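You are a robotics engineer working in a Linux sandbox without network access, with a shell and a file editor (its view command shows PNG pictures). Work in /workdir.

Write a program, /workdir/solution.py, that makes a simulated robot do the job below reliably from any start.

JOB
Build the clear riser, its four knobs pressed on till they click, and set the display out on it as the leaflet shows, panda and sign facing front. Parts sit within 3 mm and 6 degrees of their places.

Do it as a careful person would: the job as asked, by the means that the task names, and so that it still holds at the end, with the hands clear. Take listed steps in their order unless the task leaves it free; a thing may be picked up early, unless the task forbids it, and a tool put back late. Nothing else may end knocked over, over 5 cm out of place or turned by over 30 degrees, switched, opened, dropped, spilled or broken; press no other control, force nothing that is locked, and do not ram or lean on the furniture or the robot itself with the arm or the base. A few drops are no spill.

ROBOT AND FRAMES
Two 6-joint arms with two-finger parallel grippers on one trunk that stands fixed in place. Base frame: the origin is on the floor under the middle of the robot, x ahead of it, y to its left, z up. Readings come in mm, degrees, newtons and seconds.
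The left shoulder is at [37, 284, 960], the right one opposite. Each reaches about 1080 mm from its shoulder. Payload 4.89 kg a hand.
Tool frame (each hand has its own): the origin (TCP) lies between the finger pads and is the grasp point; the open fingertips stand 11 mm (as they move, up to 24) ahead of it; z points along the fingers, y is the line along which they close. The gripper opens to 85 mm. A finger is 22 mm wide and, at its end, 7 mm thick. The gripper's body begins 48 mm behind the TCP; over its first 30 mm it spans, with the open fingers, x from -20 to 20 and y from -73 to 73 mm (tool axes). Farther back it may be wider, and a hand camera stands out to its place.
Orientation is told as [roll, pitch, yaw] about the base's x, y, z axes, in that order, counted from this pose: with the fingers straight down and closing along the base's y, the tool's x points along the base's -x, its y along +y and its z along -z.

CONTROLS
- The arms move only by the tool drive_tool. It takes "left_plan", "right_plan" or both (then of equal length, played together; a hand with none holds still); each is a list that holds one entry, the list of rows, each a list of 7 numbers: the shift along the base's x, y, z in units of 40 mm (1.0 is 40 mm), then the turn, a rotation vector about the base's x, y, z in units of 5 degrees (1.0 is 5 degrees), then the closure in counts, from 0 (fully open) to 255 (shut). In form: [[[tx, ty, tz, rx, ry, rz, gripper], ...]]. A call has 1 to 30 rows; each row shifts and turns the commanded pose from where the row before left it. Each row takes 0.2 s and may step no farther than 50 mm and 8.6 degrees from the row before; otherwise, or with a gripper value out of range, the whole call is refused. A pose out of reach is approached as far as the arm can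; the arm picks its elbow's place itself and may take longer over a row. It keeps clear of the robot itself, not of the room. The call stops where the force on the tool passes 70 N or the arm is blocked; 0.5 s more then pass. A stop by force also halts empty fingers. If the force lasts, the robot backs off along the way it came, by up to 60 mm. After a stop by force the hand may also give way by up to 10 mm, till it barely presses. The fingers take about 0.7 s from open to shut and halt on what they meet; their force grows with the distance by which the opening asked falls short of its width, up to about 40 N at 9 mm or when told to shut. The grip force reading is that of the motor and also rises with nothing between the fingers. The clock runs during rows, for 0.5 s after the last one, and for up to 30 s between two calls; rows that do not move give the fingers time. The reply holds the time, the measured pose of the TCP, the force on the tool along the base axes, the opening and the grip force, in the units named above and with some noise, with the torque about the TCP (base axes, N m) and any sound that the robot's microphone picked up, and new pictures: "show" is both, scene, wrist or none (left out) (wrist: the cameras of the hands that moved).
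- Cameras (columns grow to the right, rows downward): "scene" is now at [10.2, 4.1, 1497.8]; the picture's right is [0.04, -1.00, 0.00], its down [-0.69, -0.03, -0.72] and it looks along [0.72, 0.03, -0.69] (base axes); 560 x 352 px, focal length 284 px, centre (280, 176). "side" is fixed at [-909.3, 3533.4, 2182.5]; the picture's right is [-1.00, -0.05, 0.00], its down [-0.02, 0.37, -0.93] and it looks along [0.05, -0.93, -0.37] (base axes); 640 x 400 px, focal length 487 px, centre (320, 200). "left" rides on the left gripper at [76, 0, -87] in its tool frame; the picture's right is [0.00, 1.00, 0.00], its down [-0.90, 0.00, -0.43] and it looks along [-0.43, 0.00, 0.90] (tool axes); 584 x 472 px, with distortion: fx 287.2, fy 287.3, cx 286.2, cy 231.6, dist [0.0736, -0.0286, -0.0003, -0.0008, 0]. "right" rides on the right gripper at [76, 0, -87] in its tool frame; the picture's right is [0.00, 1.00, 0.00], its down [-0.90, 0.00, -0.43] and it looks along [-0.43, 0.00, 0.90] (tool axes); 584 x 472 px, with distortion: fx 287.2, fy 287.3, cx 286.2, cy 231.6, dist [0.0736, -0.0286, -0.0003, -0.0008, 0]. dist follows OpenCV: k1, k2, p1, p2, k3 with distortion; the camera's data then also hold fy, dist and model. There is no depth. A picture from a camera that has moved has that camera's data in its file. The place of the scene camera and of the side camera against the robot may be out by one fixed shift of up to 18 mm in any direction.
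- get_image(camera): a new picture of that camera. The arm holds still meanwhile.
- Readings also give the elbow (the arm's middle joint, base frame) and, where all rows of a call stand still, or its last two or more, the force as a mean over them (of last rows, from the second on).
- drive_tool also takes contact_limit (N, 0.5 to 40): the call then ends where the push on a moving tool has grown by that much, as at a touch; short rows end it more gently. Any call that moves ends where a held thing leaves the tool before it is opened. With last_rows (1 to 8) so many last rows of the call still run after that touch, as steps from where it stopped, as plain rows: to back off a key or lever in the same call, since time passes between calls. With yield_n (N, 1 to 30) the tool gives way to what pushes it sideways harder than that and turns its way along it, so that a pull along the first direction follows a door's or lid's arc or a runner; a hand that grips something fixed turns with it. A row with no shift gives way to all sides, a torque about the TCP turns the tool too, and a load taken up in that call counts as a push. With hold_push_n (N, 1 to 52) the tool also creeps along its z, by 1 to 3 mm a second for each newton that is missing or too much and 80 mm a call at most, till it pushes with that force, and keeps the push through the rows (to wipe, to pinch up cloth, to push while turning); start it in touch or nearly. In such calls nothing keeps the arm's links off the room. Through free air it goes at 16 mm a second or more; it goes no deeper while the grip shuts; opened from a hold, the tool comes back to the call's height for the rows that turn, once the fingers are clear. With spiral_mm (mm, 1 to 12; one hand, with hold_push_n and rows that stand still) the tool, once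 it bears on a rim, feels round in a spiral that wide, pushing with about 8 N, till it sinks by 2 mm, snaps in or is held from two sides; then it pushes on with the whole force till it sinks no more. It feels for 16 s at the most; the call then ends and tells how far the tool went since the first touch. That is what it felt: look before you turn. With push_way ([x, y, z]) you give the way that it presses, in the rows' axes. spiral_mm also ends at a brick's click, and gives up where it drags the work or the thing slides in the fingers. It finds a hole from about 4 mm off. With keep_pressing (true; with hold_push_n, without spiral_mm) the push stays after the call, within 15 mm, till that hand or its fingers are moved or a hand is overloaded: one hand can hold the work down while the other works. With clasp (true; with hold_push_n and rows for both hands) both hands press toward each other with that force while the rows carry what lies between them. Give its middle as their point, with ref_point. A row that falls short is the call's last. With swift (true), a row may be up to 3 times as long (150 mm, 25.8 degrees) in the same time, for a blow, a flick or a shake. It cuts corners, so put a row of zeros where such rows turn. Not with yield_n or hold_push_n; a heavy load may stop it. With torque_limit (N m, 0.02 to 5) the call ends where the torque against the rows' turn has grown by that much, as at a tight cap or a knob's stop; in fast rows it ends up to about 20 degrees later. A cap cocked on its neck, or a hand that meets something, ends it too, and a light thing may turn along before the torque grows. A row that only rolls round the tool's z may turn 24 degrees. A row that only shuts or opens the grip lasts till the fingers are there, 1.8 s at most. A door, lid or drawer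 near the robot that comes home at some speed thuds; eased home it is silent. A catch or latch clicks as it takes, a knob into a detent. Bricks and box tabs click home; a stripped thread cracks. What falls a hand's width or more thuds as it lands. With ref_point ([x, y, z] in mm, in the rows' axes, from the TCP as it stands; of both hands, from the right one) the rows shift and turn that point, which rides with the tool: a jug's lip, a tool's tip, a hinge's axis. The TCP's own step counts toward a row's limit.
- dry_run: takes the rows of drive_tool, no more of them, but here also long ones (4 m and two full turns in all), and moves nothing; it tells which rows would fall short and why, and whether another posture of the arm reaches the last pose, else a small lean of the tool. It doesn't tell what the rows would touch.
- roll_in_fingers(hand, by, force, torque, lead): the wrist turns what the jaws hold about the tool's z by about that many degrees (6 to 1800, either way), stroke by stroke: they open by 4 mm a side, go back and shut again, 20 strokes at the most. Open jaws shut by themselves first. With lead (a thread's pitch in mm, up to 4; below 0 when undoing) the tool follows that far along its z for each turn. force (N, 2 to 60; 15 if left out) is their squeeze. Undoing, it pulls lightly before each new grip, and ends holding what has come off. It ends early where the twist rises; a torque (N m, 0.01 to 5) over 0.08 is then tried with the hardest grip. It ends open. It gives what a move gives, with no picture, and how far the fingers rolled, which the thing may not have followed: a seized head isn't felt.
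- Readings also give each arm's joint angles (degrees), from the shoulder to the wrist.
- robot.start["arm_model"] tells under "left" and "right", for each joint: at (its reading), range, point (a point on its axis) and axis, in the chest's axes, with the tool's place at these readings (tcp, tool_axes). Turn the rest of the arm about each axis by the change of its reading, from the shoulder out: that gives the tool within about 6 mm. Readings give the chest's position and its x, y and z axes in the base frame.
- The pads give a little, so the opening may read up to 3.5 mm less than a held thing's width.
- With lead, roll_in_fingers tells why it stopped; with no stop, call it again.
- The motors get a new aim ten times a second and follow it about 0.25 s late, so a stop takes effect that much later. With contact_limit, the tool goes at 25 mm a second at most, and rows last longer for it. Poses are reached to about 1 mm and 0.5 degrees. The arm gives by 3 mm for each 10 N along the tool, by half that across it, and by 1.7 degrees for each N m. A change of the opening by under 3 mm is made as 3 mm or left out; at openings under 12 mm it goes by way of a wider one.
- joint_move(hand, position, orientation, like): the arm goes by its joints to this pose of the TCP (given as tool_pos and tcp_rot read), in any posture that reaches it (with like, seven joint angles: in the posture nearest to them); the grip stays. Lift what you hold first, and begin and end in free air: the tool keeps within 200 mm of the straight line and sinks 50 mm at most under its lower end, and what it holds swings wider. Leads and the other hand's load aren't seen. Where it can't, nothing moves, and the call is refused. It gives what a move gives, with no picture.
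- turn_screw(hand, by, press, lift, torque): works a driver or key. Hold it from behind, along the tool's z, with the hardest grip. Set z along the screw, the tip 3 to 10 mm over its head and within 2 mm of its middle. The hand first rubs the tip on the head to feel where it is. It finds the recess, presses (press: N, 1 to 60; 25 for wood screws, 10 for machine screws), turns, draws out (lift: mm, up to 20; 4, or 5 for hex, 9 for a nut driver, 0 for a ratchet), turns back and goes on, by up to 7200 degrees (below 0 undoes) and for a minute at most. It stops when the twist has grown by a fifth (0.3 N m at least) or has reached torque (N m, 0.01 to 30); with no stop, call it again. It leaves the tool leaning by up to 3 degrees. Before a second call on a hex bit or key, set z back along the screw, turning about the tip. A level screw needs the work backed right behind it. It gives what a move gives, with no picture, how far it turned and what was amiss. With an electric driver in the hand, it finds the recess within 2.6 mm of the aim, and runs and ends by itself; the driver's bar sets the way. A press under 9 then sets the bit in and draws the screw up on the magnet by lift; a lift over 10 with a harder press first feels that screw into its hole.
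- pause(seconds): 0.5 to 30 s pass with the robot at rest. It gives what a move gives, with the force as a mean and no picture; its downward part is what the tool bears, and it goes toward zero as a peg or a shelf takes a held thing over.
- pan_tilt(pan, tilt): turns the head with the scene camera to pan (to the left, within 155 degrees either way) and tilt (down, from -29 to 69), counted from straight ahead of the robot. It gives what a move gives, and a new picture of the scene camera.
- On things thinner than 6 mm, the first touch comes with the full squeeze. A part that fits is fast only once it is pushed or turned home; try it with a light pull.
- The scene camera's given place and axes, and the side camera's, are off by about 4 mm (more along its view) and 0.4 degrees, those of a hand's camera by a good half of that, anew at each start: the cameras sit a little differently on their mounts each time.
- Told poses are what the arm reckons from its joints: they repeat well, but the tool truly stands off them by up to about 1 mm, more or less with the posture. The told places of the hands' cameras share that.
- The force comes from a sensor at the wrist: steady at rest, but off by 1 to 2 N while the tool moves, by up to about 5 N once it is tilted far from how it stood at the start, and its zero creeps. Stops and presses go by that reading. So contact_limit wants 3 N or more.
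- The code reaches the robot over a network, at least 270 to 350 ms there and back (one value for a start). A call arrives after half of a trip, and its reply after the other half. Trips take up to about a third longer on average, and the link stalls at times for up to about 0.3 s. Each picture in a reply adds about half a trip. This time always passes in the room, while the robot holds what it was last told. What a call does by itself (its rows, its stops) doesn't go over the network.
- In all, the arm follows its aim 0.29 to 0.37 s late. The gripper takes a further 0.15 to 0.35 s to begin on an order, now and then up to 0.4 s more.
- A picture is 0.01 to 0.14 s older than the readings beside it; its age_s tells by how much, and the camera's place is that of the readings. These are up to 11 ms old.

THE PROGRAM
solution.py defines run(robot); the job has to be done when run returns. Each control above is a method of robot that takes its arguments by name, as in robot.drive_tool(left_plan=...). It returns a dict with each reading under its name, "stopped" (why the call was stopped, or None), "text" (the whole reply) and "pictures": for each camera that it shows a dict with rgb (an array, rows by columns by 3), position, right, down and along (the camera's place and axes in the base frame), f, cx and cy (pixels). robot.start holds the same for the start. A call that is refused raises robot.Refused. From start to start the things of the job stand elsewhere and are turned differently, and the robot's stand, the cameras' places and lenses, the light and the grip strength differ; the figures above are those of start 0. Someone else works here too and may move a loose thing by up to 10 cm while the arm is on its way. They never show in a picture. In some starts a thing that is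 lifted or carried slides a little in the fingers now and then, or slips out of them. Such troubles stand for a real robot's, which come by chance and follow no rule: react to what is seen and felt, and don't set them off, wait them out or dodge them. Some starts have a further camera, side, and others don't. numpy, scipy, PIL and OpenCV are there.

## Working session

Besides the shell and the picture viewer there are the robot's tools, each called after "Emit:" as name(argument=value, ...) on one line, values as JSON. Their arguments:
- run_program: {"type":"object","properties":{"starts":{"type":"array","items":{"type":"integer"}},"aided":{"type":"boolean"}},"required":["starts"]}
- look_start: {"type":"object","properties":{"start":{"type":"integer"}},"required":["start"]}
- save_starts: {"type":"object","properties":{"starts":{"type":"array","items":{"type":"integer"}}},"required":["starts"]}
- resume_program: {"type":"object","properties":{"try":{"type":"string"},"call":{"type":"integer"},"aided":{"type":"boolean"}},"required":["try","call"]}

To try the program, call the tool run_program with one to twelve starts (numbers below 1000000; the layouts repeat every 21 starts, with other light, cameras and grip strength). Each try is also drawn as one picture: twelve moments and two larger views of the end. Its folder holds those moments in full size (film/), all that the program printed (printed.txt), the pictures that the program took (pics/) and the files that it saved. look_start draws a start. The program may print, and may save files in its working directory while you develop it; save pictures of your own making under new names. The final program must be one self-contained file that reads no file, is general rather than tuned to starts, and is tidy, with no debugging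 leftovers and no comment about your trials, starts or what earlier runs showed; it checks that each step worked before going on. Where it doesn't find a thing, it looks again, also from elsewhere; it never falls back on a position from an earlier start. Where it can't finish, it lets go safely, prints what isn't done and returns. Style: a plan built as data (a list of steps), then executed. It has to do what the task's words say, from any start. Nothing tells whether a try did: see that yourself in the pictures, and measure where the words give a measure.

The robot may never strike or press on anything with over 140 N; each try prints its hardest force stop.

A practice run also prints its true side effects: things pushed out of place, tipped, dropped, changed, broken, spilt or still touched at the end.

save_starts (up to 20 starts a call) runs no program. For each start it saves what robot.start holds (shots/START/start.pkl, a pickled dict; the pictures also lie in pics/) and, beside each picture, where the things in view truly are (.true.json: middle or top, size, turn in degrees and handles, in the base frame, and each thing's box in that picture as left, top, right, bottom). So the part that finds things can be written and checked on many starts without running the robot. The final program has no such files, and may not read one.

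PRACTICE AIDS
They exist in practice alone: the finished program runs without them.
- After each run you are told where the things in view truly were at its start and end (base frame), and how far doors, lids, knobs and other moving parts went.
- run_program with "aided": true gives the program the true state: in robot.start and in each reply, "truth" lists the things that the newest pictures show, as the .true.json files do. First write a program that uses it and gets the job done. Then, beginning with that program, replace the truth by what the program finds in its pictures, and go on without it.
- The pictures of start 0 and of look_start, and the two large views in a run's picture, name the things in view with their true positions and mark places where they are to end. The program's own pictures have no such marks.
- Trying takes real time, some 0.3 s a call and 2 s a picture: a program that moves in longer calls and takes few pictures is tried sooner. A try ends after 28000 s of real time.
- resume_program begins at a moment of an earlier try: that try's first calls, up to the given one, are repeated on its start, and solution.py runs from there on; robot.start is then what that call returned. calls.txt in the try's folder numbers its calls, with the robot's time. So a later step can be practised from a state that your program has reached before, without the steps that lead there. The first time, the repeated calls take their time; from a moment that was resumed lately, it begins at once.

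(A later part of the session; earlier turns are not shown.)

Emit:
run_program(starts=[146,167,170,171,172,173,174,175,176,177,178,179])

```text
start 146: the program ran to its end; ended at 1382 s after 501 calls; force stops 0; side effects: none; picture: runs/054_start146/film.png
truly, at the start (base frame, mm): riser plinth middle [878.0, 19.0, 756.0], turned -89.0 degrees; riser post middle [937.0, 477.0, 801.0], turned -75.0 degrees; riser post middle [949.0, 430.0, 801.0], turned -75.0 degrees; riser post middle [961.0, 384.0, 801.0], turned -75.0 degrees; riser post middle [973.0, 338.0, 801.0], turned -75.0 degrees; clear riser deck middle [681.0, 37.0, 755.0], turned -90.0 degrees; small cocoa tub middle [770.0, -322.0, 784.0], turned 135.0 degrees; small cocoa tub middle [1083.0, -235.0, 784.0], turned 90.0 degrees; panda ornament middle [957.0, -375.0, 780.0], turned -142.0 degrees; oblong sweet dish middle [787.0, -225.0, 750.0], turned -90.0 degrees; foil truffle middle [686.0, -426.0, 750.0], turned -90.0 degrees; foil truffle middle [1022.0, -190.0, 750.0], turned -148.0 degrees; foil truffle middle [660.0, -195.0, 750.0], turned 137.0 degrees; roast sample tin middle [699.0, 265.0, 771.0], turned -29.0 degrees; roast sample tin middle [646.0, 351.0, 771.0], turned 176.0 degrees; roast sample tin middle [734.0, 531.0, 771.0], turned 39.0 degrees
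truly, at the end (base frame, mm): riser plinth middle [806.0, 31.0, 756.0], turned -89.0 degrees; riser post middle [806.0, -132.0, 803.0], turned -120.0 degrees; riser post middle [802.0, 194.0, 803.0], turned -89.0 degrees; riser post middle [882.0, -132.0, 803.0], turned -134.0 degrees; riser post middle [878.0, 195.0, 803.0], turned -90.0 degrees; clear riser deck middle [841.0, 32.0, 860.0], turned -90.0 degrees; small cocoa tub middle [838.0, 143.0, 894.0], turned 91.0 degrees; small cocoa tub middle [838.0, 73.0, 894.0], turned 90.0 degrees; panda ornament middle [840.0, 2.0, 890.0], turned -90.0 degrees; oblong sweet dish middle [840.0, -71.0, 860.0], turned -90.0 degrees; foil truffle middle [841.0, -72.0, 864.0], turned -73.0 degrees; roast sample tin middle [745.0, 155.0, 777.0], turned -44.0 degrees; roast sample tin middle [746.0, 85.0, 777.0], turned 148.0 degrees; roast sample tin middle [748.0, 14.0, 777.0], turned -5.0 degrees; cocoa sign middle [748.0, -80.0, 790.0], turned -89.0 degrees; riser knob middle [882.0, -132.0, 859.0], turned 173.0 degrees
set knob 4 on its post: the knob slipped out of the fingers; trying again
set the green tub on its mark: the green tub is not where it was; trying again
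The riser is built and the display is set out.

start 167: the program ran to its end; ended at 2502 s after 1074 calls; force stops 0; side effects: none; picture: runs/054_start167/film.png
truly, at the start (base frame, mm): riser plinth middle [878.0, 19.0, 756.0], turned -89.0 degrees; riser post middle [937.0, 477.0, 801.0], turned -75.0 degrees; riser post middle [949.0, 430.0, 801.0], turned -75.0 degrees; riser post middle [961.0, 384.0, 801.0], turned -75.0 degrees; riser post middle [973.0, 338.0, 801.0], turned -75.0 degrees; clear riser deck middle [681.0, 37.0, 755.0], turned -90.0 degrees; small cocoa tub middle [770.0, -322.0, 784.0], turned 135.0 degrees; small cocoa tub middle [1083.0, -235.0, 784.0], turned 90.0 degrees; panda ornament middle [957.0, -375.0, 780.0], turned -142.0 degrees; oblong sweet dish middle [787.0, -225.0, 750.0], turned -90.0 degrees; foil truffle middle [686.0, -426.0, 750.0], turned -90.0 degrees; foil truffle middle [1022.0, -190.0, 750.0], turned -148.0 degrees; foil truffle middle [660.0, -195.0, 750.0], turned 137.0 degrees; roast sample tin middle [699.0, 265.0, 771.0], turned -29.0 degrees; roast sample tin middle [646.0, 351.0, 771.0], turned 176.0 degrees; roast sample tin middle [734.0, 531.0, 771.0], turned 39.0 degrees
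truly, at the end (base frame, mm): riser plinth middle [802.0, 28.0, 756.0], turned -90.0 degrees; riser post middle [799.0, -135.0, 803.0], turned -121.0 degrees; riser post middle [798.0, 191.0, 803.0], turned -90.0 degrees; riser post middle [876.0, -135.0, 803.0], turned 124.0 degrees; riser post middle [874.0, 192.0, 803.0], turned -90.0 degrees; clear riser deck middle [836.0, 28.0, 860.0], turned -90.0 degrees; small cocoa tub middle [833.0, 141.0, 894.0], turned 90.0 degrees; small cocoa tub middle [834.0, 71.0, 894.0], turned 90.0 degrees; panda ornament middle [834.0, 0.0, 890.0], turned -90.0 degrees; oblong sweet dish middle [833.0, -74.0, 860.0], turned -90.0 degrees; foil truffle middle [862.0, -75.0, 864.0], turned -75.0 degrees; roast sample tin middle [742.0, 152.0, 777.0], turned -44.0 degrees; roast sample tin middle [742.0, 82.0, 777.0], turned 146.0 degrees; roast sample tin middle [742.0, 12.0, 777.0], turned -6.0 degrees; cocoa sign middle [742.0, -81.0, 790.0], turned -90.0 degrees; riser knob middle [876.0, -135.0, 859.0], turned 159.0 degrees
stand post 2 in the plinth: the post does not go down into its place; trying again
stand post 2 in the plinth: the post does not go down into its place; trying again
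stand post 2 in the plinth: the post does not go down into its place; trying again
stand post 2 in the plinth: the post is not where it was put; trying again
set knob 3 on its post: the knob slipped out of the fingers; trying again
set knob 3 on its post: the knob slipped out of the fingers; trying again
set knob 4 on its post: the knob is not where it was; trying again
set knob 4 on its post: the knob slipped out of the fingers; trying again
set the dish on its mark: the dish slipped out of the fingers; trying again
The riser is built and the display is set out.

start 170: the program ran to its end; ended at 1317 s after 500 calls; force stops 0; side effects: none; picture: runs/054_start170/film.png
truly, at the start (base frame, mm): riser plinth middle [886.0, -51.0, 756.0], turned -95.0 degrees; riser post middle [924.0, 331.0, 801.0], turned -86.0 degrees; riser post middle [927.0, 283.0, 801.0], turned -86.0 degrees; riser post middle [930.0, 235.0, 801.0], turned -86.0 degrees; riser post middle [933.0, 187.0, 801.0], turned -86.0 degrees; clear riser deck middle [684.0, -63.0, 755.0], turned -95.0 degrees; small cocoa tub middle [868.0, -457.0, 784.0], turned 138.0 degrees; small cocoa tub middle [1133.0, -289.0, 784.0], turned 85.0 degrees; panda ornament middle [822.0, -323.0, 780.0], turned 153.0 degrees; oblong sweet dish middle [1026.0, -314.0, 750.0], turned 87.0 degrees; foil truffle middle [866.0, -547.0, 750.0], turned -105.0 degrees; foil truffle middle [662.0, -339.0, 750.0], turned 154.0 degrees; foil truffle middle [755.0, -348.0, 750.0], turned -39.0 degrees; roast sample tin middle [681.0, 217.0, 771.0], turned -125.0 degrees; roast sample tin middle [940.0, 420.0, 771.0], turned 119.0 degrees; roast sample tin middle [774.0, 209.0, 771.0], turned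 160.0 degrees
truly, at the end (base frame, mm): riser plinth middle [805.0, -51.0, 756.0], turned -90.0 degrees; riser post middle [802.0, -214.0, 803.0], turned -120.0 degrees; riser post middle [802.0, 112.0, 803.0], turned -105.0 degrees; riser post middle [878.0, -214.0, 803.0], turned -149.0 degrees; riser post middle [878.0, 112.0, 803.0], turned -90.0 degrees; clear riser deck middle [839.0, -51.0, 860.0], turned -90.0 degrees; small cocoa tub middle [837.0, 61.0, 894.0], turned 90.0 degrees; small cocoa tub middle [837.0, -7.0, 894.0], turned 90.0 degrees; panda ornament middle [838.0, -79.0, 890.0], turned -90.0 degrees; oblong sweet dish middle [836.0, -154.0, 860.0], turned 90.0 degrees; foil truffle middle [866.0, -154.0, 864.0], turned -59.0 degrees; foil truffle middle [807.0, -155.0, 864.0], turned 155.0 degrees; foil truffle middle [837.0, -153.0, 864.0], turned -9.0 degrees; roast sample tin middle [746.0, 73.0, 777.0], turned -141.0 degrees; roast sample tin middle [745.0, 3.0, 777.0], turned 90.0 degrees; roast sample tin middle [746.0, -68.0, 777.0], turned 115.0 degrees
The riser is built and the display is set out.

start 171: the program ran to its end; ended at 1190 s after 469 calls; force stops 0; side effects: none; picture: runs/054_start171/film.png
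truly, at the start (base frame, mm): riser plinth middle [879.0, -37.0, 756.0], turned -87.0 degrees; riser post middle [910.0, 385.0, 801.0], turned -84.0 degrees; riser post middle [915.0, 337.0, 801.0], turned -84.0 degrees; riser post middle [920.0, 289.0, 801.0], turned -84.0 degrees; riser post middle [926.0, 242.0, 801.0], turned -84.0 degrees; clear riser deck middle [690.0, -37.0, 755.0], turned -90.0 degrees; small cocoa tub middle [1060.0, -173.0, 784.0], turned 88.0 degrees; small cocoa tub middle [933.0, -379.0, 784.0], turned 168.0 degrees; panda ornament middle [743.0, -440.0, 780.0], turned -159.0 degrees; oblong sweet dish middle [846.0, -343.0, 750.0], turned -179.0 degrees; foil truffle middle [811.0, -425.0, 750.0], turned -88.0 degrees; foil truffle middle [1017.0, -425.0, 750.0], turned 54.0 degrees; foil truffle middle [673.0, -436.0, 750.0], turned -13.0 degrees; roast sample tin middle [703.0, 196.0, 771.0], turned 15.0 degrees; roast sample tin middle [707.0, 341.0, 771.0], turned 28.0 degrees; roast sample tin middle [995.0, 249.0, 771.0], turned 15.0 degrees
truly, at the end (base frame, mm): riser plinth middle [806.0, -36.0, 756.0], turned -89.0 degrees; riser post middle [807.0, -199.0, 803.0], turned -119.0 degrees; riser post middle [800.0, 126.0, 803.0], turned -104.0 degrees; riser post middle [883.0, -198.0, 803.0], turned -133.0 degrees; riser post middle [876.0, 128.0, 803.0], turned -89.0 degrees; clear riser deck middle [842.0, -35.0, 860.0], turned -89.0 degrees; small cocoa tub middle [836.0, 76.0, 894.0], turned 91.0 degrees; small cocoa tub middle [839.0, 8.0, 894.0], turned -89.0 degrees; panda ornament middle [840.0, -65.0, 890.0], turned -89.0 degrees; oblong sweet dish middle [840.0, -139.0, 860.0], turned -89.0 degrees;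 foil truffle middle [840.0, -139.0, 864.0], turned -57.0 degrees; foil truffle middle [869.0, -139.0, 864.0], turned 79.0 degrees; foil truffle middle [812.0, -141.0, 864.0], turned 4.0 degrees; roast sample tin middle [744.0, 87.0, 777.0], turned 1.0 degrees; roast sample tin middle [745.0, 17.0, 777.0], turned 0.0 degrees; roast sample tin middle [747.0, -53.0, 777.0], turned -29.0 degrees
set the panda on its mark: the panda is not where it was; trying again
The riser is built and the display is set out.

start 172: the program ran to its end; ended at 1172 s after 441 calls; force stops 0; side effects: none; picture: runs/054_start172/film.png
truly, at the start (base frame, mm): riser plinth middle [884.0, 151.0, 756.0], turned -85.0 degrees; riser post middle [947.0, 544.0, 801.0], turned -88.0 degrees; riser post middle [949.0, 496.0, 801.0], turned -88.0 degrees; riser post middle [950.0, 448.0, 801.0], turned -88.0 degrees; riser post middle [952.0, 400.0, 801.0], turned -88.0 degrees; clear riser deck middle [683.0, 71.0, 755.0], turned -92.0 degrees; small cocoa tub middle [972.0, -314.0, 784.0], turned 75.0 degrees; small cocoa tub middle [801.0, -259.0, 784.0], turned 12.0 degrees; panda ornament middle [717.0, -374.0, 780.0], turned -178.0 degrees; oblong sweet dish middle [852.0, -119.0, 750.0], turned 84.0 degrees; foil truffle middle [1003.0, -121.0, 750.0], turned 87.0 degrees; foil truffle middle [715.0, -293.0, 750.0], turned -11.0 degrees; foil truffle middle [730.0, -238.0, 750.0], turned -97.0 degrees; roast sample tin middle [952.0, 662.0, 771.0], turned 32.0 degrees; roast sample tin middle [730.0, 471.0, 771.0], turned 39.0 degrees; roast sample tin middle [800.0, 601.0, 771.0], turned -165.0 degrees
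truly, at the end (base frame, mm): riser plinth middle [801.0, 133.0, 756.0], turned -89.0 degrees; riser post middle [802.0, -30.0, 803.0], turned -133.0 degrees; riser post middle [796.0, 297.0, 803.0], turned -104.0 degrees; riser post middle [877.0, -28.0, 803.0], turned -134.0 degrees; riser post middle [871.0, 298.0, 803.0], turned -89.0 degrees; clear riser deck middle [836.0, 134.0, 860.0], turned -89.0 degrees; small cocoa tub middle [832.0, 245.0, 894.0], turned 91.0 degrees; small cocoa tub middle [832.0, 178.0, 894.0], turned 92.0 degrees; panda ornament middle [833.0, 105.0, 890.0], turned -89.0 degrees; oblong sweet dish middle [835.0, 31.0, 860.0], turned 91.0 degrees; foil truffle middle [835.0, 30.0, 864.0], turned 164.0 degrees; roast sample tin middle [739.0, 257.0, 777.0], turned 18.0 degrees; roast sample tin middle [740.0, 187.0, 777.0], turned 10.0 degrees; roast sample tin middle [741.0, 116.0, 777.0], turned 151.0 degrees; cocoa sign middle [743.0, 21.0, 790.0], turned -89.0 degrees; riser knob middle [877.0, -28.0, 859.0], turned -103.0 degrees
set the dish on its mark: the dish slipped out of the fingers; trying again
The riser is built and the display is set out.

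start 173: the program ran to its end; ended at 1077 s after 414 calls; force stops 0; side effects: none; picture: runs/054_start173/film.png
truly, at the start (base frame, mm): riser plinth middle [873.0, -53.0, 756.0], turned -88.0 degrees; riser post middle [926.0, 347.0, 801.0], turned -93.0 degrees; riser post middle [923.0, 299.0, 801.0], turned -93.0 degrees; riser post middle [920.0, 251.0, 801.0], turned -93.0 degrees; riser post middle [917.0, 203.0, 801.0], turned -93.0 degrees; clear riser deck middle [685.0, -33.0, 755.0], turned -88.0 degrees; small cocoa tub middle [977.0, -318.0, 784.0], turned 6.0 degrees; small cocoa tub middle [677.0, -525.0, 784.0], turned -95.0 degrees; panda ornament middle [833.0, -312.0, 780.0], turned 145.0 degrees; oblong sweet dish middle [947.0, -424.0, 750.0], turned -15.0 degrees; foil truffle middle [693.0, -262.0, 750.0], turned 57.0 degrees; foil truffle middle [875.0, -453.0, 750.0], turned -3.0 degrees; roast sample tin middle [763.0, 356.0, 771.0], turned 117.0 degrees; roast sample tin middle [696.0, 335.0, 771.0], turned -49.0 degrees; roast sample tin middle [1003.0, 241.0, 771.0], turned -119.0 degrees; cocoa sign middle [697.0, -372.0, 776.0], turned -88.0 degrees
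truly, at the end (base frame, mm): riser plinth middle [801.0, -51.0, 756.0], turned -90.0 degrees; riser post middle [799.0, -215.0, 803.0], turned -141.0 degrees; riser post middle [797.0, 112.0, 803.0], turned -105.0 degrees; riser post middle [875.0, -214.0, 803.0], turned -150.0 degrees; riser post middle [873.0, 112.0, 803.0], turned -104.0 degrees; clear riser deck middle [835.0, -51.0, 860.0], turned -90.0 degrees; small cocoa tub middle [833.0, 62.0, 894.0], turned 91.0 degrees; small cocoa tub middle [832.0, -7.0, 894.0], turned -90.0 degrees; panda ornament middle [832.0, -79.0, 890.0], turned -89.0 degrees; oblong sweet dish middle [833.0, -154.0, 860.0], turned -90.0 degrees; foil truffle middle [861.0, -154.0, 864.0], turned 91.0 degrees; foil truffle middle [832.0, -153.0, 864.0], turned 87.0 degrees; foil truffle middle [805.0, -153.0, 864.0], turned 19.0 degrees; roast sample tin middle [741.0, 73.0, 777.0], turned 104.0 degrees; roast sample tin middle [741.0, 2.0, 777.0], turned -79.0 degrees; roast sample tin middle [741.0, -68.0, 777.0], turned -163.0 degrees
The riser is built and the display is set out.

start 174: the program ran to its end; ended at 1170 s after 448 calls; force stops 0; side effects: none; picture: runs/054_start174/film.png
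truly, at the start (base frame, mm): riser plinth middle [885.0, -33.0, 756.0], turned -87.0 degrees; riser post middle [930.0, 358.0, 801.0], turned -88.0 degrees; riser post middle [931.0, 310.0, 801.0], turned -88.0 degrees; riser post middle [933.0, 262.0, 801.0], turned -88.0 degrees; riser post middle [934.0, 214.0, 801.0], turned -88.0 degrees; clear riser deck middle [672.0, -51.0, 755.0], turned -89.0 degrees; small cocoa tub middle [841.0, -503.0, 784.0], turned 95.0 degrees; small cocoa tub middle [850.0, -407.0, 784.0], turned -45.0 degrees; panda ornament middle [813.0, -302.0, 780.0], turned -164.0 degrees; oblong sweet dish middle [958.0, -344.0, 750.0], turned -30.0 degrees; foil truffle middle [699.0, -500.0, 750.0], turned 53.0 degrees; foil truffle middle [731.0, -312.0, 750.0], turned -170.0 degrees; foil truffle middle [777.0, -383.0, 750.0], turned 49.0 degrees; roast sample tin middle [737.0, 443.0, 771.0], turned -21.0 degrees; roast sample tin middle [761.0, 272.0, 771.0], turned 4.0 degrees; roast sample tin middle [680.0, 369.0, 771.0], turned 160.0 degrees
truly, at the end (base frame, mm): riser plinth middle [807.0, -8.0, 756.0], turned -90.0 degrees; riser post middle [805.0, -171.0, 803.0], turned -120.0 degrees; riser post middle [804.0, 155.0, 803.0], turned -105.0 degrees; riser post middle [881.0, -171.0, 803.0], turned -134.0 degrees; riser post middle [880.0, 155.0, 803.0], turned -90.0 degrees; clear riser deck middle [842.0, -8.0, 860.0], turned -90.0 degrees; small cocoa tub middle [840.0, 104.0, 894.0], turned 90.0 degrees; small cocoa tub middle [840.0, 35.0, 894.0], turned -91.0 degrees; panda ornament middle [840.0, -37.0, 890.0], turned -91.0 degrees; oblong sweet dish middle [840.0, -111.0, 860.0], turned -91.0 degrees; foil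 truffle middle [868.0, -110.0, 864.0], turned 126.0 degrees; foil truffle middle [840.0, -111.0, 864.0], turned -140.0 degrees; foil truffle middle [811.0, -111.0, 864.0], turned 72.0 degrees; roast sample tin middle [747.0, 118.0, 777.0], turned -50.0 degrees; roast sample tin middle [748.0, 47.0, 777.0], turned -11.0 degrees; roast sample tin middle [748.0, -23.0, 777.0], turned 115.0 degrees
The riser is built and the display is set out.

start 175: the program ran to its end; ended at 733 s after 272 calls; force stops 0; side effects: none; picture: runs/054_start175/film.png
truly, at the start (base frame, mm): riser plinth middle [865.0, -21.0, 756.0], turned -91.0 degrees; riser post middle [902.0, 451.0, 801.0], turned -87.0 degrees; riser post middle [904.0, 403.0, 801.0], turned -87.0 degrees; riser post middle [907.0, 355.0, 801.0], turned -87.0 degrees; riser post middle [909.0, 307.0, 801.0], turned -87.0 degrees; clear riser deck middle [678.0, 46.0, 755.0], turned -94.0 degrees; small cocoa tub middle [788.0, -397.0, 784.0], turned -48.0 degrees; small cocoa tub middle [656.0, -419.0, 784.0], turned -171.0 degrees; panda ornament middle [871.0, -351.0, 780.0], turned 104.0 degrees; oblong sweet dish middle [1058.0, -297.0, 750.0], turned 175.0 degrees; foil truffle middle [943.0, -277.0, 750.0], turned -143.0 degrees; foil truffle middle [1013.0, -386.0, 750.0], turned -180.0 degrees; foil truffle middle [912.0, -417.0, 750.0], turned -93.0 degrees; roast sample tin middle [694.0, 343.0, 771.0], turned 82.0 degrees; roast sample tin middle [696.0, 276.0, 771.0], turned -31.0 degrees; roast sample tin middle [807.0, 493.0, 771.0], turned -12.0 degrees
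truly, at the end (base frame, mm): riser plinth middle [806.0, 18.0, 756.0], turned -91.0 degrees; riser post middle [802.0, -145.0, 803.0], turned -121.0 degrees; riser post middle [804.0, 182.0, 804.0], turned -106.0 degrees; riser post middle [878.0, -145.0, 803.0], turned -151.0 degrees; riser post middle [881.0, 181.0, 803.0], turned -90.0 degrees; clear riser deck middle [841.0, 19.0, 860.0], turned -91.0 degrees; small cocoa tub middle [788.0, -397.0, 784.0], turned -48.0 degrees; small cocoa tub middle [656.0, -419.0, 784.0], turned -171.0 degrees; panda ornament middle [871.0, -351.0, 780.0], turned 104.0 degrees; oblong sweet dish middle [1058.0, -297.0, 750.0], turned 175.0 degrees; foil truffle middle [1013.0, -386.0, 750.0], turned -180.0 degrees; foil truffle middle [912.0, -417.0, 750.0], turned -93.0 degrees; roast sample tin middle [747.0, 144.0, 777.0], turned 66.0 degrees; roast sample tin middle [748.0, 74.0, 777.0], turned -46.0 degrees; roast sample tin middle [746.0, 3.0, 777.0], turned -57.0 degrees; cocoa sign middle [745.0, -90.0, 790.0], turned -90.0 degrees
set knob 1 on its post: the knob slipped out of the fingers; trying again
Stopped: there is no way to reach the knob. Not done: set knob 1 on its post; set knob 2 on its post; set knob 3 on its post; set knob 4 on its post; press knob 1 till it clicks; press knob 2 till it clicks; press knob 3 till it clicks; press knob 4 till it clicks; measure the riser; set the green tub on its mark; set the red tub on its mark; set the dish on its mark; set the panda on its mark; lay truffle 1 in the dish; lay truffle 2 in the dish; lay truffle 3 in the dish; look the display over; move the hands clear

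start 176: the program ran to its end; ended at 1216 s after 453 calls; force stops 0; side effects: none; picture: runs/054_start176/film.png
truly, at the start (base frame, mm): riser plinth middle [863.0, 41.0, 756.0], turned -91.0 degrees; riser post middle [957.0, 417.0, 801.0], turned -107.0 degrees; riser post middle [943.0, 371.0, 801.0], turned -107.0 degrees; riser post middle [929.0, 325.0, 801.0], turned -107.0 degrees; clear riser deck middle [679.0, 57.0, 755.0], turned -89.0 degrees; small cocoa tub middle [898.0, -401.0, 784.0], turned 128.0 degrees; small cocoa tub middle [796.0, -337.0, 784.0], turned 56.0 degrees; panda ornament middle [684.0, -174.0, 780.0], turned 160.0 degrees; oblong sweet dish middle [903.0, -241.0, 750.0], turned -82.0 degrees; foil truffle middle [802.0, -417.0, 750.0], turned -132.0 degrees; foil truffle middle [651.0, -275.0, 750.0], turned -36.0 degrees; foil truffle middle [842.0, -480.0, 750.0], turned 173.0 degrees; roast sample tin middle [773.0, 341.0, 771.0], turned -169.0 degrees; roast sample tin middle [858.0, 456.0, 771.0], turned -63.0 degrees; roast sample tin middle [697.0, 459.0, 771.0], turned 175.0 degrees; cocoa sign middle [690.0, -366.0, 776.0], turned -90.0 degrees
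truly, at the end (base frame, mm): riser plinth middle [803.0, 49.0, 756.0], turned -90.0 degrees; riser post middle [800.0, -114.0, 803.0], turned -149.0 degrees; riser post middle [801.0, 212.0, 803.0], turned -119.0 degrees; riser post middle [877.0, -114.0, 803.0], turned -165.0 degrees; riser post middle [877.0, 212.0, 803.0], turned -120.0 degrees; clear riser deck middle [838.0, 49.0, 860.0], turned -90.0 degrees; small cocoa tub middle [836.0, 161.0, 894.0], turned 90.0 degrees; small cocoa tub middle [835.0, 92.0, 894.0], turned 90.0 degrees; panda ornament middle [836.0, 21.0, 890.0], turned -90.0 degrees; oblong sweet dish middle [835.0, -54.0, 860.0], turned -90.0 degrees; roast sample tin middle [744.0, 174.0, 777.0], turned 176.0 degrees; roast sample tin middle [744.0, 104.0, 777.0], turned -93.0 degrees; roast sample tin middle [744.0, 33.0, 777.0], turned 145.0 degrees; cocoa sign middle [743.0, -61.0, 790.0], turned -91.0 degrees; riser knob middle [877.0, 212.0, 859.0], turned -91.0 degrees; riser knob middle [877.0, -114.0, 859.0], turned -126.0 degrees
The riser is built and the display is set out.

start 177: the program ran to its end; ended at 1166 s after 439 calls; force stops 0; side effects: none; picture: runs/054_start177/film.png
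truly, at the start (base frame, mm): riser plinth middle [868.0, 160.0, 756.0], turned -88.0 degrees; riser post middle [930.0, 543.0, 801.0], turned -90.0 degrees; riser post middle [930.0, 495.0, 801.0], turned -90.0 degrees; riser post middle [930.0, 447.0, 801.0], turned -90.0 degrees; riser post middle [930.0, 399.0, 801.0], turned -90.0 degrees; clear riser deck middle [679.0, 146.0, 755.0], turned -93.0 degrees; small cocoa tub middle [777.0, -241.0, 784.0], turned -162.0 degrees; small cocoa tub middle [1050.0, -4.0, 784.0], turned -148.0 degrees; panda ornament middle [710.0, -342.0, 780.0], turned 80.0 degrees; oblong sweet dish middle [833.0, -131.0, 750.0], turned -102.0 degrees; foil truffle middle [929.0, -337.0, 750.0], turned -25.0 degrees; foil truffle middle [714.0, -112.0, 750.0], turned -139.0 degrees; foil truffle middle [882.0, -364.0, 750.0], turned -139.0 degrees; roast sample tin middle [1003.0, 465.0, 771.0], turned -16.0 degrees; roast sample tin middle [1004.0, 602.0, 771.0], turned -48.0 degrees; roast sample tin middle [688.0, 537.0, 771.0], turned -92.0 degrees
truly, at the end (base frame, mm): riser plinth middle [806.0, 133.0, 756.0], turned -89.0 degrees; riser post middle [806.0, -30.0, 803.0], turned -134.0 degrees; riser post middle [800.0, 295.0, 803.0], turned -104.0 degrees; riser post middle [882.0, -29.0, 803.0], turned -149.0 degrees; riser post middle [876.0, 297.0, 803.0], turned -104.0 degrees; clear riser deck middle [841.0, 133.0, 860.0], turned -89.0 degrees; small cocoa tub middle [837.0, 246.0, 894.0], turned -89.0 degrees; small cocoa tub middle [837.0, 178.0, 894.0], turned -89.0 degrees; panda ornament middle [839.0, 107.0, 890.0], turned -89.0 degrees; oblong sweet dish middle [840.0, 29.0, 860.0], turned -89.0 degrees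; foil truffle middle [841.0, 29.0, 864.0], turned -138.0 degrees; roast sample tin middle [744.0, 257.0, 777.0], turned -29.0 degrees; roast sample tin middle [746.0, 187.0, 777.0], turned -62.0 degrees; roast sample tin middle [746.0, 116.0, 777.0], turned -135.0 degrees; cocoa sign middle [748.0, 23.0, 790.0], turned -89.0 degrees; sign rest middle [687.0, -236.0, 749.0], turned -104.0 degrees
The riser is built and the display is set out.

start 178: the program ran to its end; ended at 1299 s after 474 calls; force stops 0; side effects: none; picture: runs/054_start178/film.png
truly, at the start (base frame, mm): riser plinth middle [879.0, -82.0, 756.0], turned -88.0 degrees; riser post middle [926.0, 342.0, 801.0], turned -90.0 degrees; riser post middle [926.0, 294.0, 801.0], turned -90.0 degrees; riser post middle [926.0, 246.0, 801.0], turned -90.0 degrees; riser post middle [926.0, 198.0, 801.0], turned -90.0 degrees; clear riser deck middle [679.0, -59.0, 755.0], turned -94.0 degrees; small cocoa tub middle [659.0, -306.0, 784.0], turned 81.0 degrees; small cocoa tub middle [929.0, -352.0, 784.0], turned 166.0 degrees; panda ornament middle [995.0, -522.0, 780.0], turned 15.0 degrees; oblong sweet dish middle [770.0, -337.0, 750.0], turned -99.0 degrees; foil truffle middle [924.0, -545.0, 750.0], turned -28.0 degrees; foil truffle middle [1087.0, -240.0, 750.0], turned -71.0 degrees; foil truffle middle [686.0, -568.0, 750.0], turned -59.0 degrees; roast sample tin middle [733.0, 294.0, 771.0], turned -134.0 degrees; roast sample tin middle [848.0, 405.0, 771.0], turned -91.0 degrees; roast sample tin middle [1002.0, 276.0, 771.0], turned -15.0 degrees
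truly, at the end (base frame, mm): riser plinth middle [804.0, -42.0, 756.0], turned -90.0 degrees; riser post middle [800.0, -204.0, 803.0], turned -120.0 degrees; riser post middle [802.0, 122.0, 803.0], turned -105.0 degrees; riser post middle [876.0, -205.0, 803.0], turned -165.0 degrees; riser post middle [878.0, 121.0, 803.0], turned -91.0 degrees; clear riser deck middle [839.0, -42.0, 860.0], turned -90.0 degrees; small cocoa tub middle [836.0, 70.0, 894.0], turned 90.0 degrees; small cocoa tub middle [837.0, 1.0, 894.0], turned -90.0 degrees; panda ornament middle [837.0, -70.0, 890.0], turned -92.0 degrees; oblong sweet dish middle [836.0, -145.0, 860.0], turned -90.0 degrees; foil truffle middle [807.0, -144.0, 864.0], turned 17.0 degrees; foil truffle middle [836.0, -144.0, 864.0], turned 5.0 degrees; foil truffle middle [865.0, -144.0, 864.0], turned -30.0 degrees; roast sample tin middle [745.0, 84.0, 777.0], turned -149.0 degrees; roast sample tin middle [745.0, 13.0, 777.0], turned -122.0 degrees; roast sample tin middle [744.0, -57.0, 777.0], turned -60.0 degrees
lay truffle 1 in the dish: the fingers met something above the truffle; trying again
The riser is built and the display is set out.

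start 179: the program ran to its end; ended at 1229 s after 466 calls; force stops 0; side effects: none; picture: runs/054_start179/film.png
truly, at the start (base frame, mm): riser plinth middle [902.0, 46.0, 756.0], turned -84.0 degrees; riser post middle [973.0, 454.0, 801.0], turned -107.0 degrees; riser post middle [959.0, 408.0, 801.0], turned -107.0 degrees; riser post middle [945.0, 362.0, 801.0], turned -107.0 degrees; riser post middle [931.0, 317.0, 801.0], turned -107.0 degrees; clear riser deck middle [683.0, 16.0, 755.0], turned -91.0 degrees; small cocoa tub middle [1014.0, -379.0, 784.0], turned 84.0 degrees; small cocoa tub middle [858.0, -400.0, 784.0], turned 72.0 degrees; panda ornament middle [641.0, -237.0, 780.0], turned 44.0 degrees; oblong sweet dish middle [828.0, -221.0, 750.0], turned 86.0 degrees; foil truffle middle [654.0, -432.0, 750.0], turned 106.0 degrees; foil truffle middle [907.0, -325.0, 750.0], turned 112.0 degrees; roast sample tin middle [652.0, 303.0, 771.0], turned -32.0 degrees; roast sample tin middle [776.0, 437.0, 771.0], turned -52.0 degrees; roast sample tin middle [779.0, 338.0, 771.0], turned 149.0 degrees; cocoa sign middle [712.0, -367.0, 776.0], turned -81.0 degrees
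truly, at the end (base frame, mm): riser plinth middle [804.0, 12.0, 756.0], turned -89.0 degrees; riser post middle [805.0, -151.0, 803.0], turned -149.0 degrees; riser post middle [799.0, 175.0, 803.0], turned -117.0 degrees; riser post middle [881.0, -149.0, 803.0], turned -179.0 degrees; riser post middle [874.0, 176.0, 803.0], turned -118.0 degrees; clear riser deck middle [839.0, 13.0, 860.0], turned -89.0 degrees; small cocoa tub middle [834.0, 124.0, 894.0], turned 91.0 degrees; small cocoa tub middle [837.0, 56.0, 894.0], turned 91.0 degrees; panda ornament middle [838.0, -16.0, 890.0], turned -88.0 degrees; oblong sweet dish middle [838.0, -91.0, 860.0], turned 91.0 degrees; foil truffle middle [839.0, -92.0, 864.0], turned 86.0 degrees; foil truffle middle [808.0, -93.0, 864.0], turned 137.0 degrees; roast sample tin middle [743.0, 136.0, 777.0], turned -46.0 degrees; roast sample tin middle [744.0, 66.0, 777.0], turned -82.0 degrees; roast sample tin middle [745.0, -5.0, 777.0], turned 120.0 degrees; cocoa sign middle [746.0, -99.0, 790.0], turned -89.0 degrees
set knob 1 on its post: the knob slipped out of the fingers; trying again
set knob 4 on its post: the knob slipped out of the fingers; trying again
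The riser is built and the display is set out.
```

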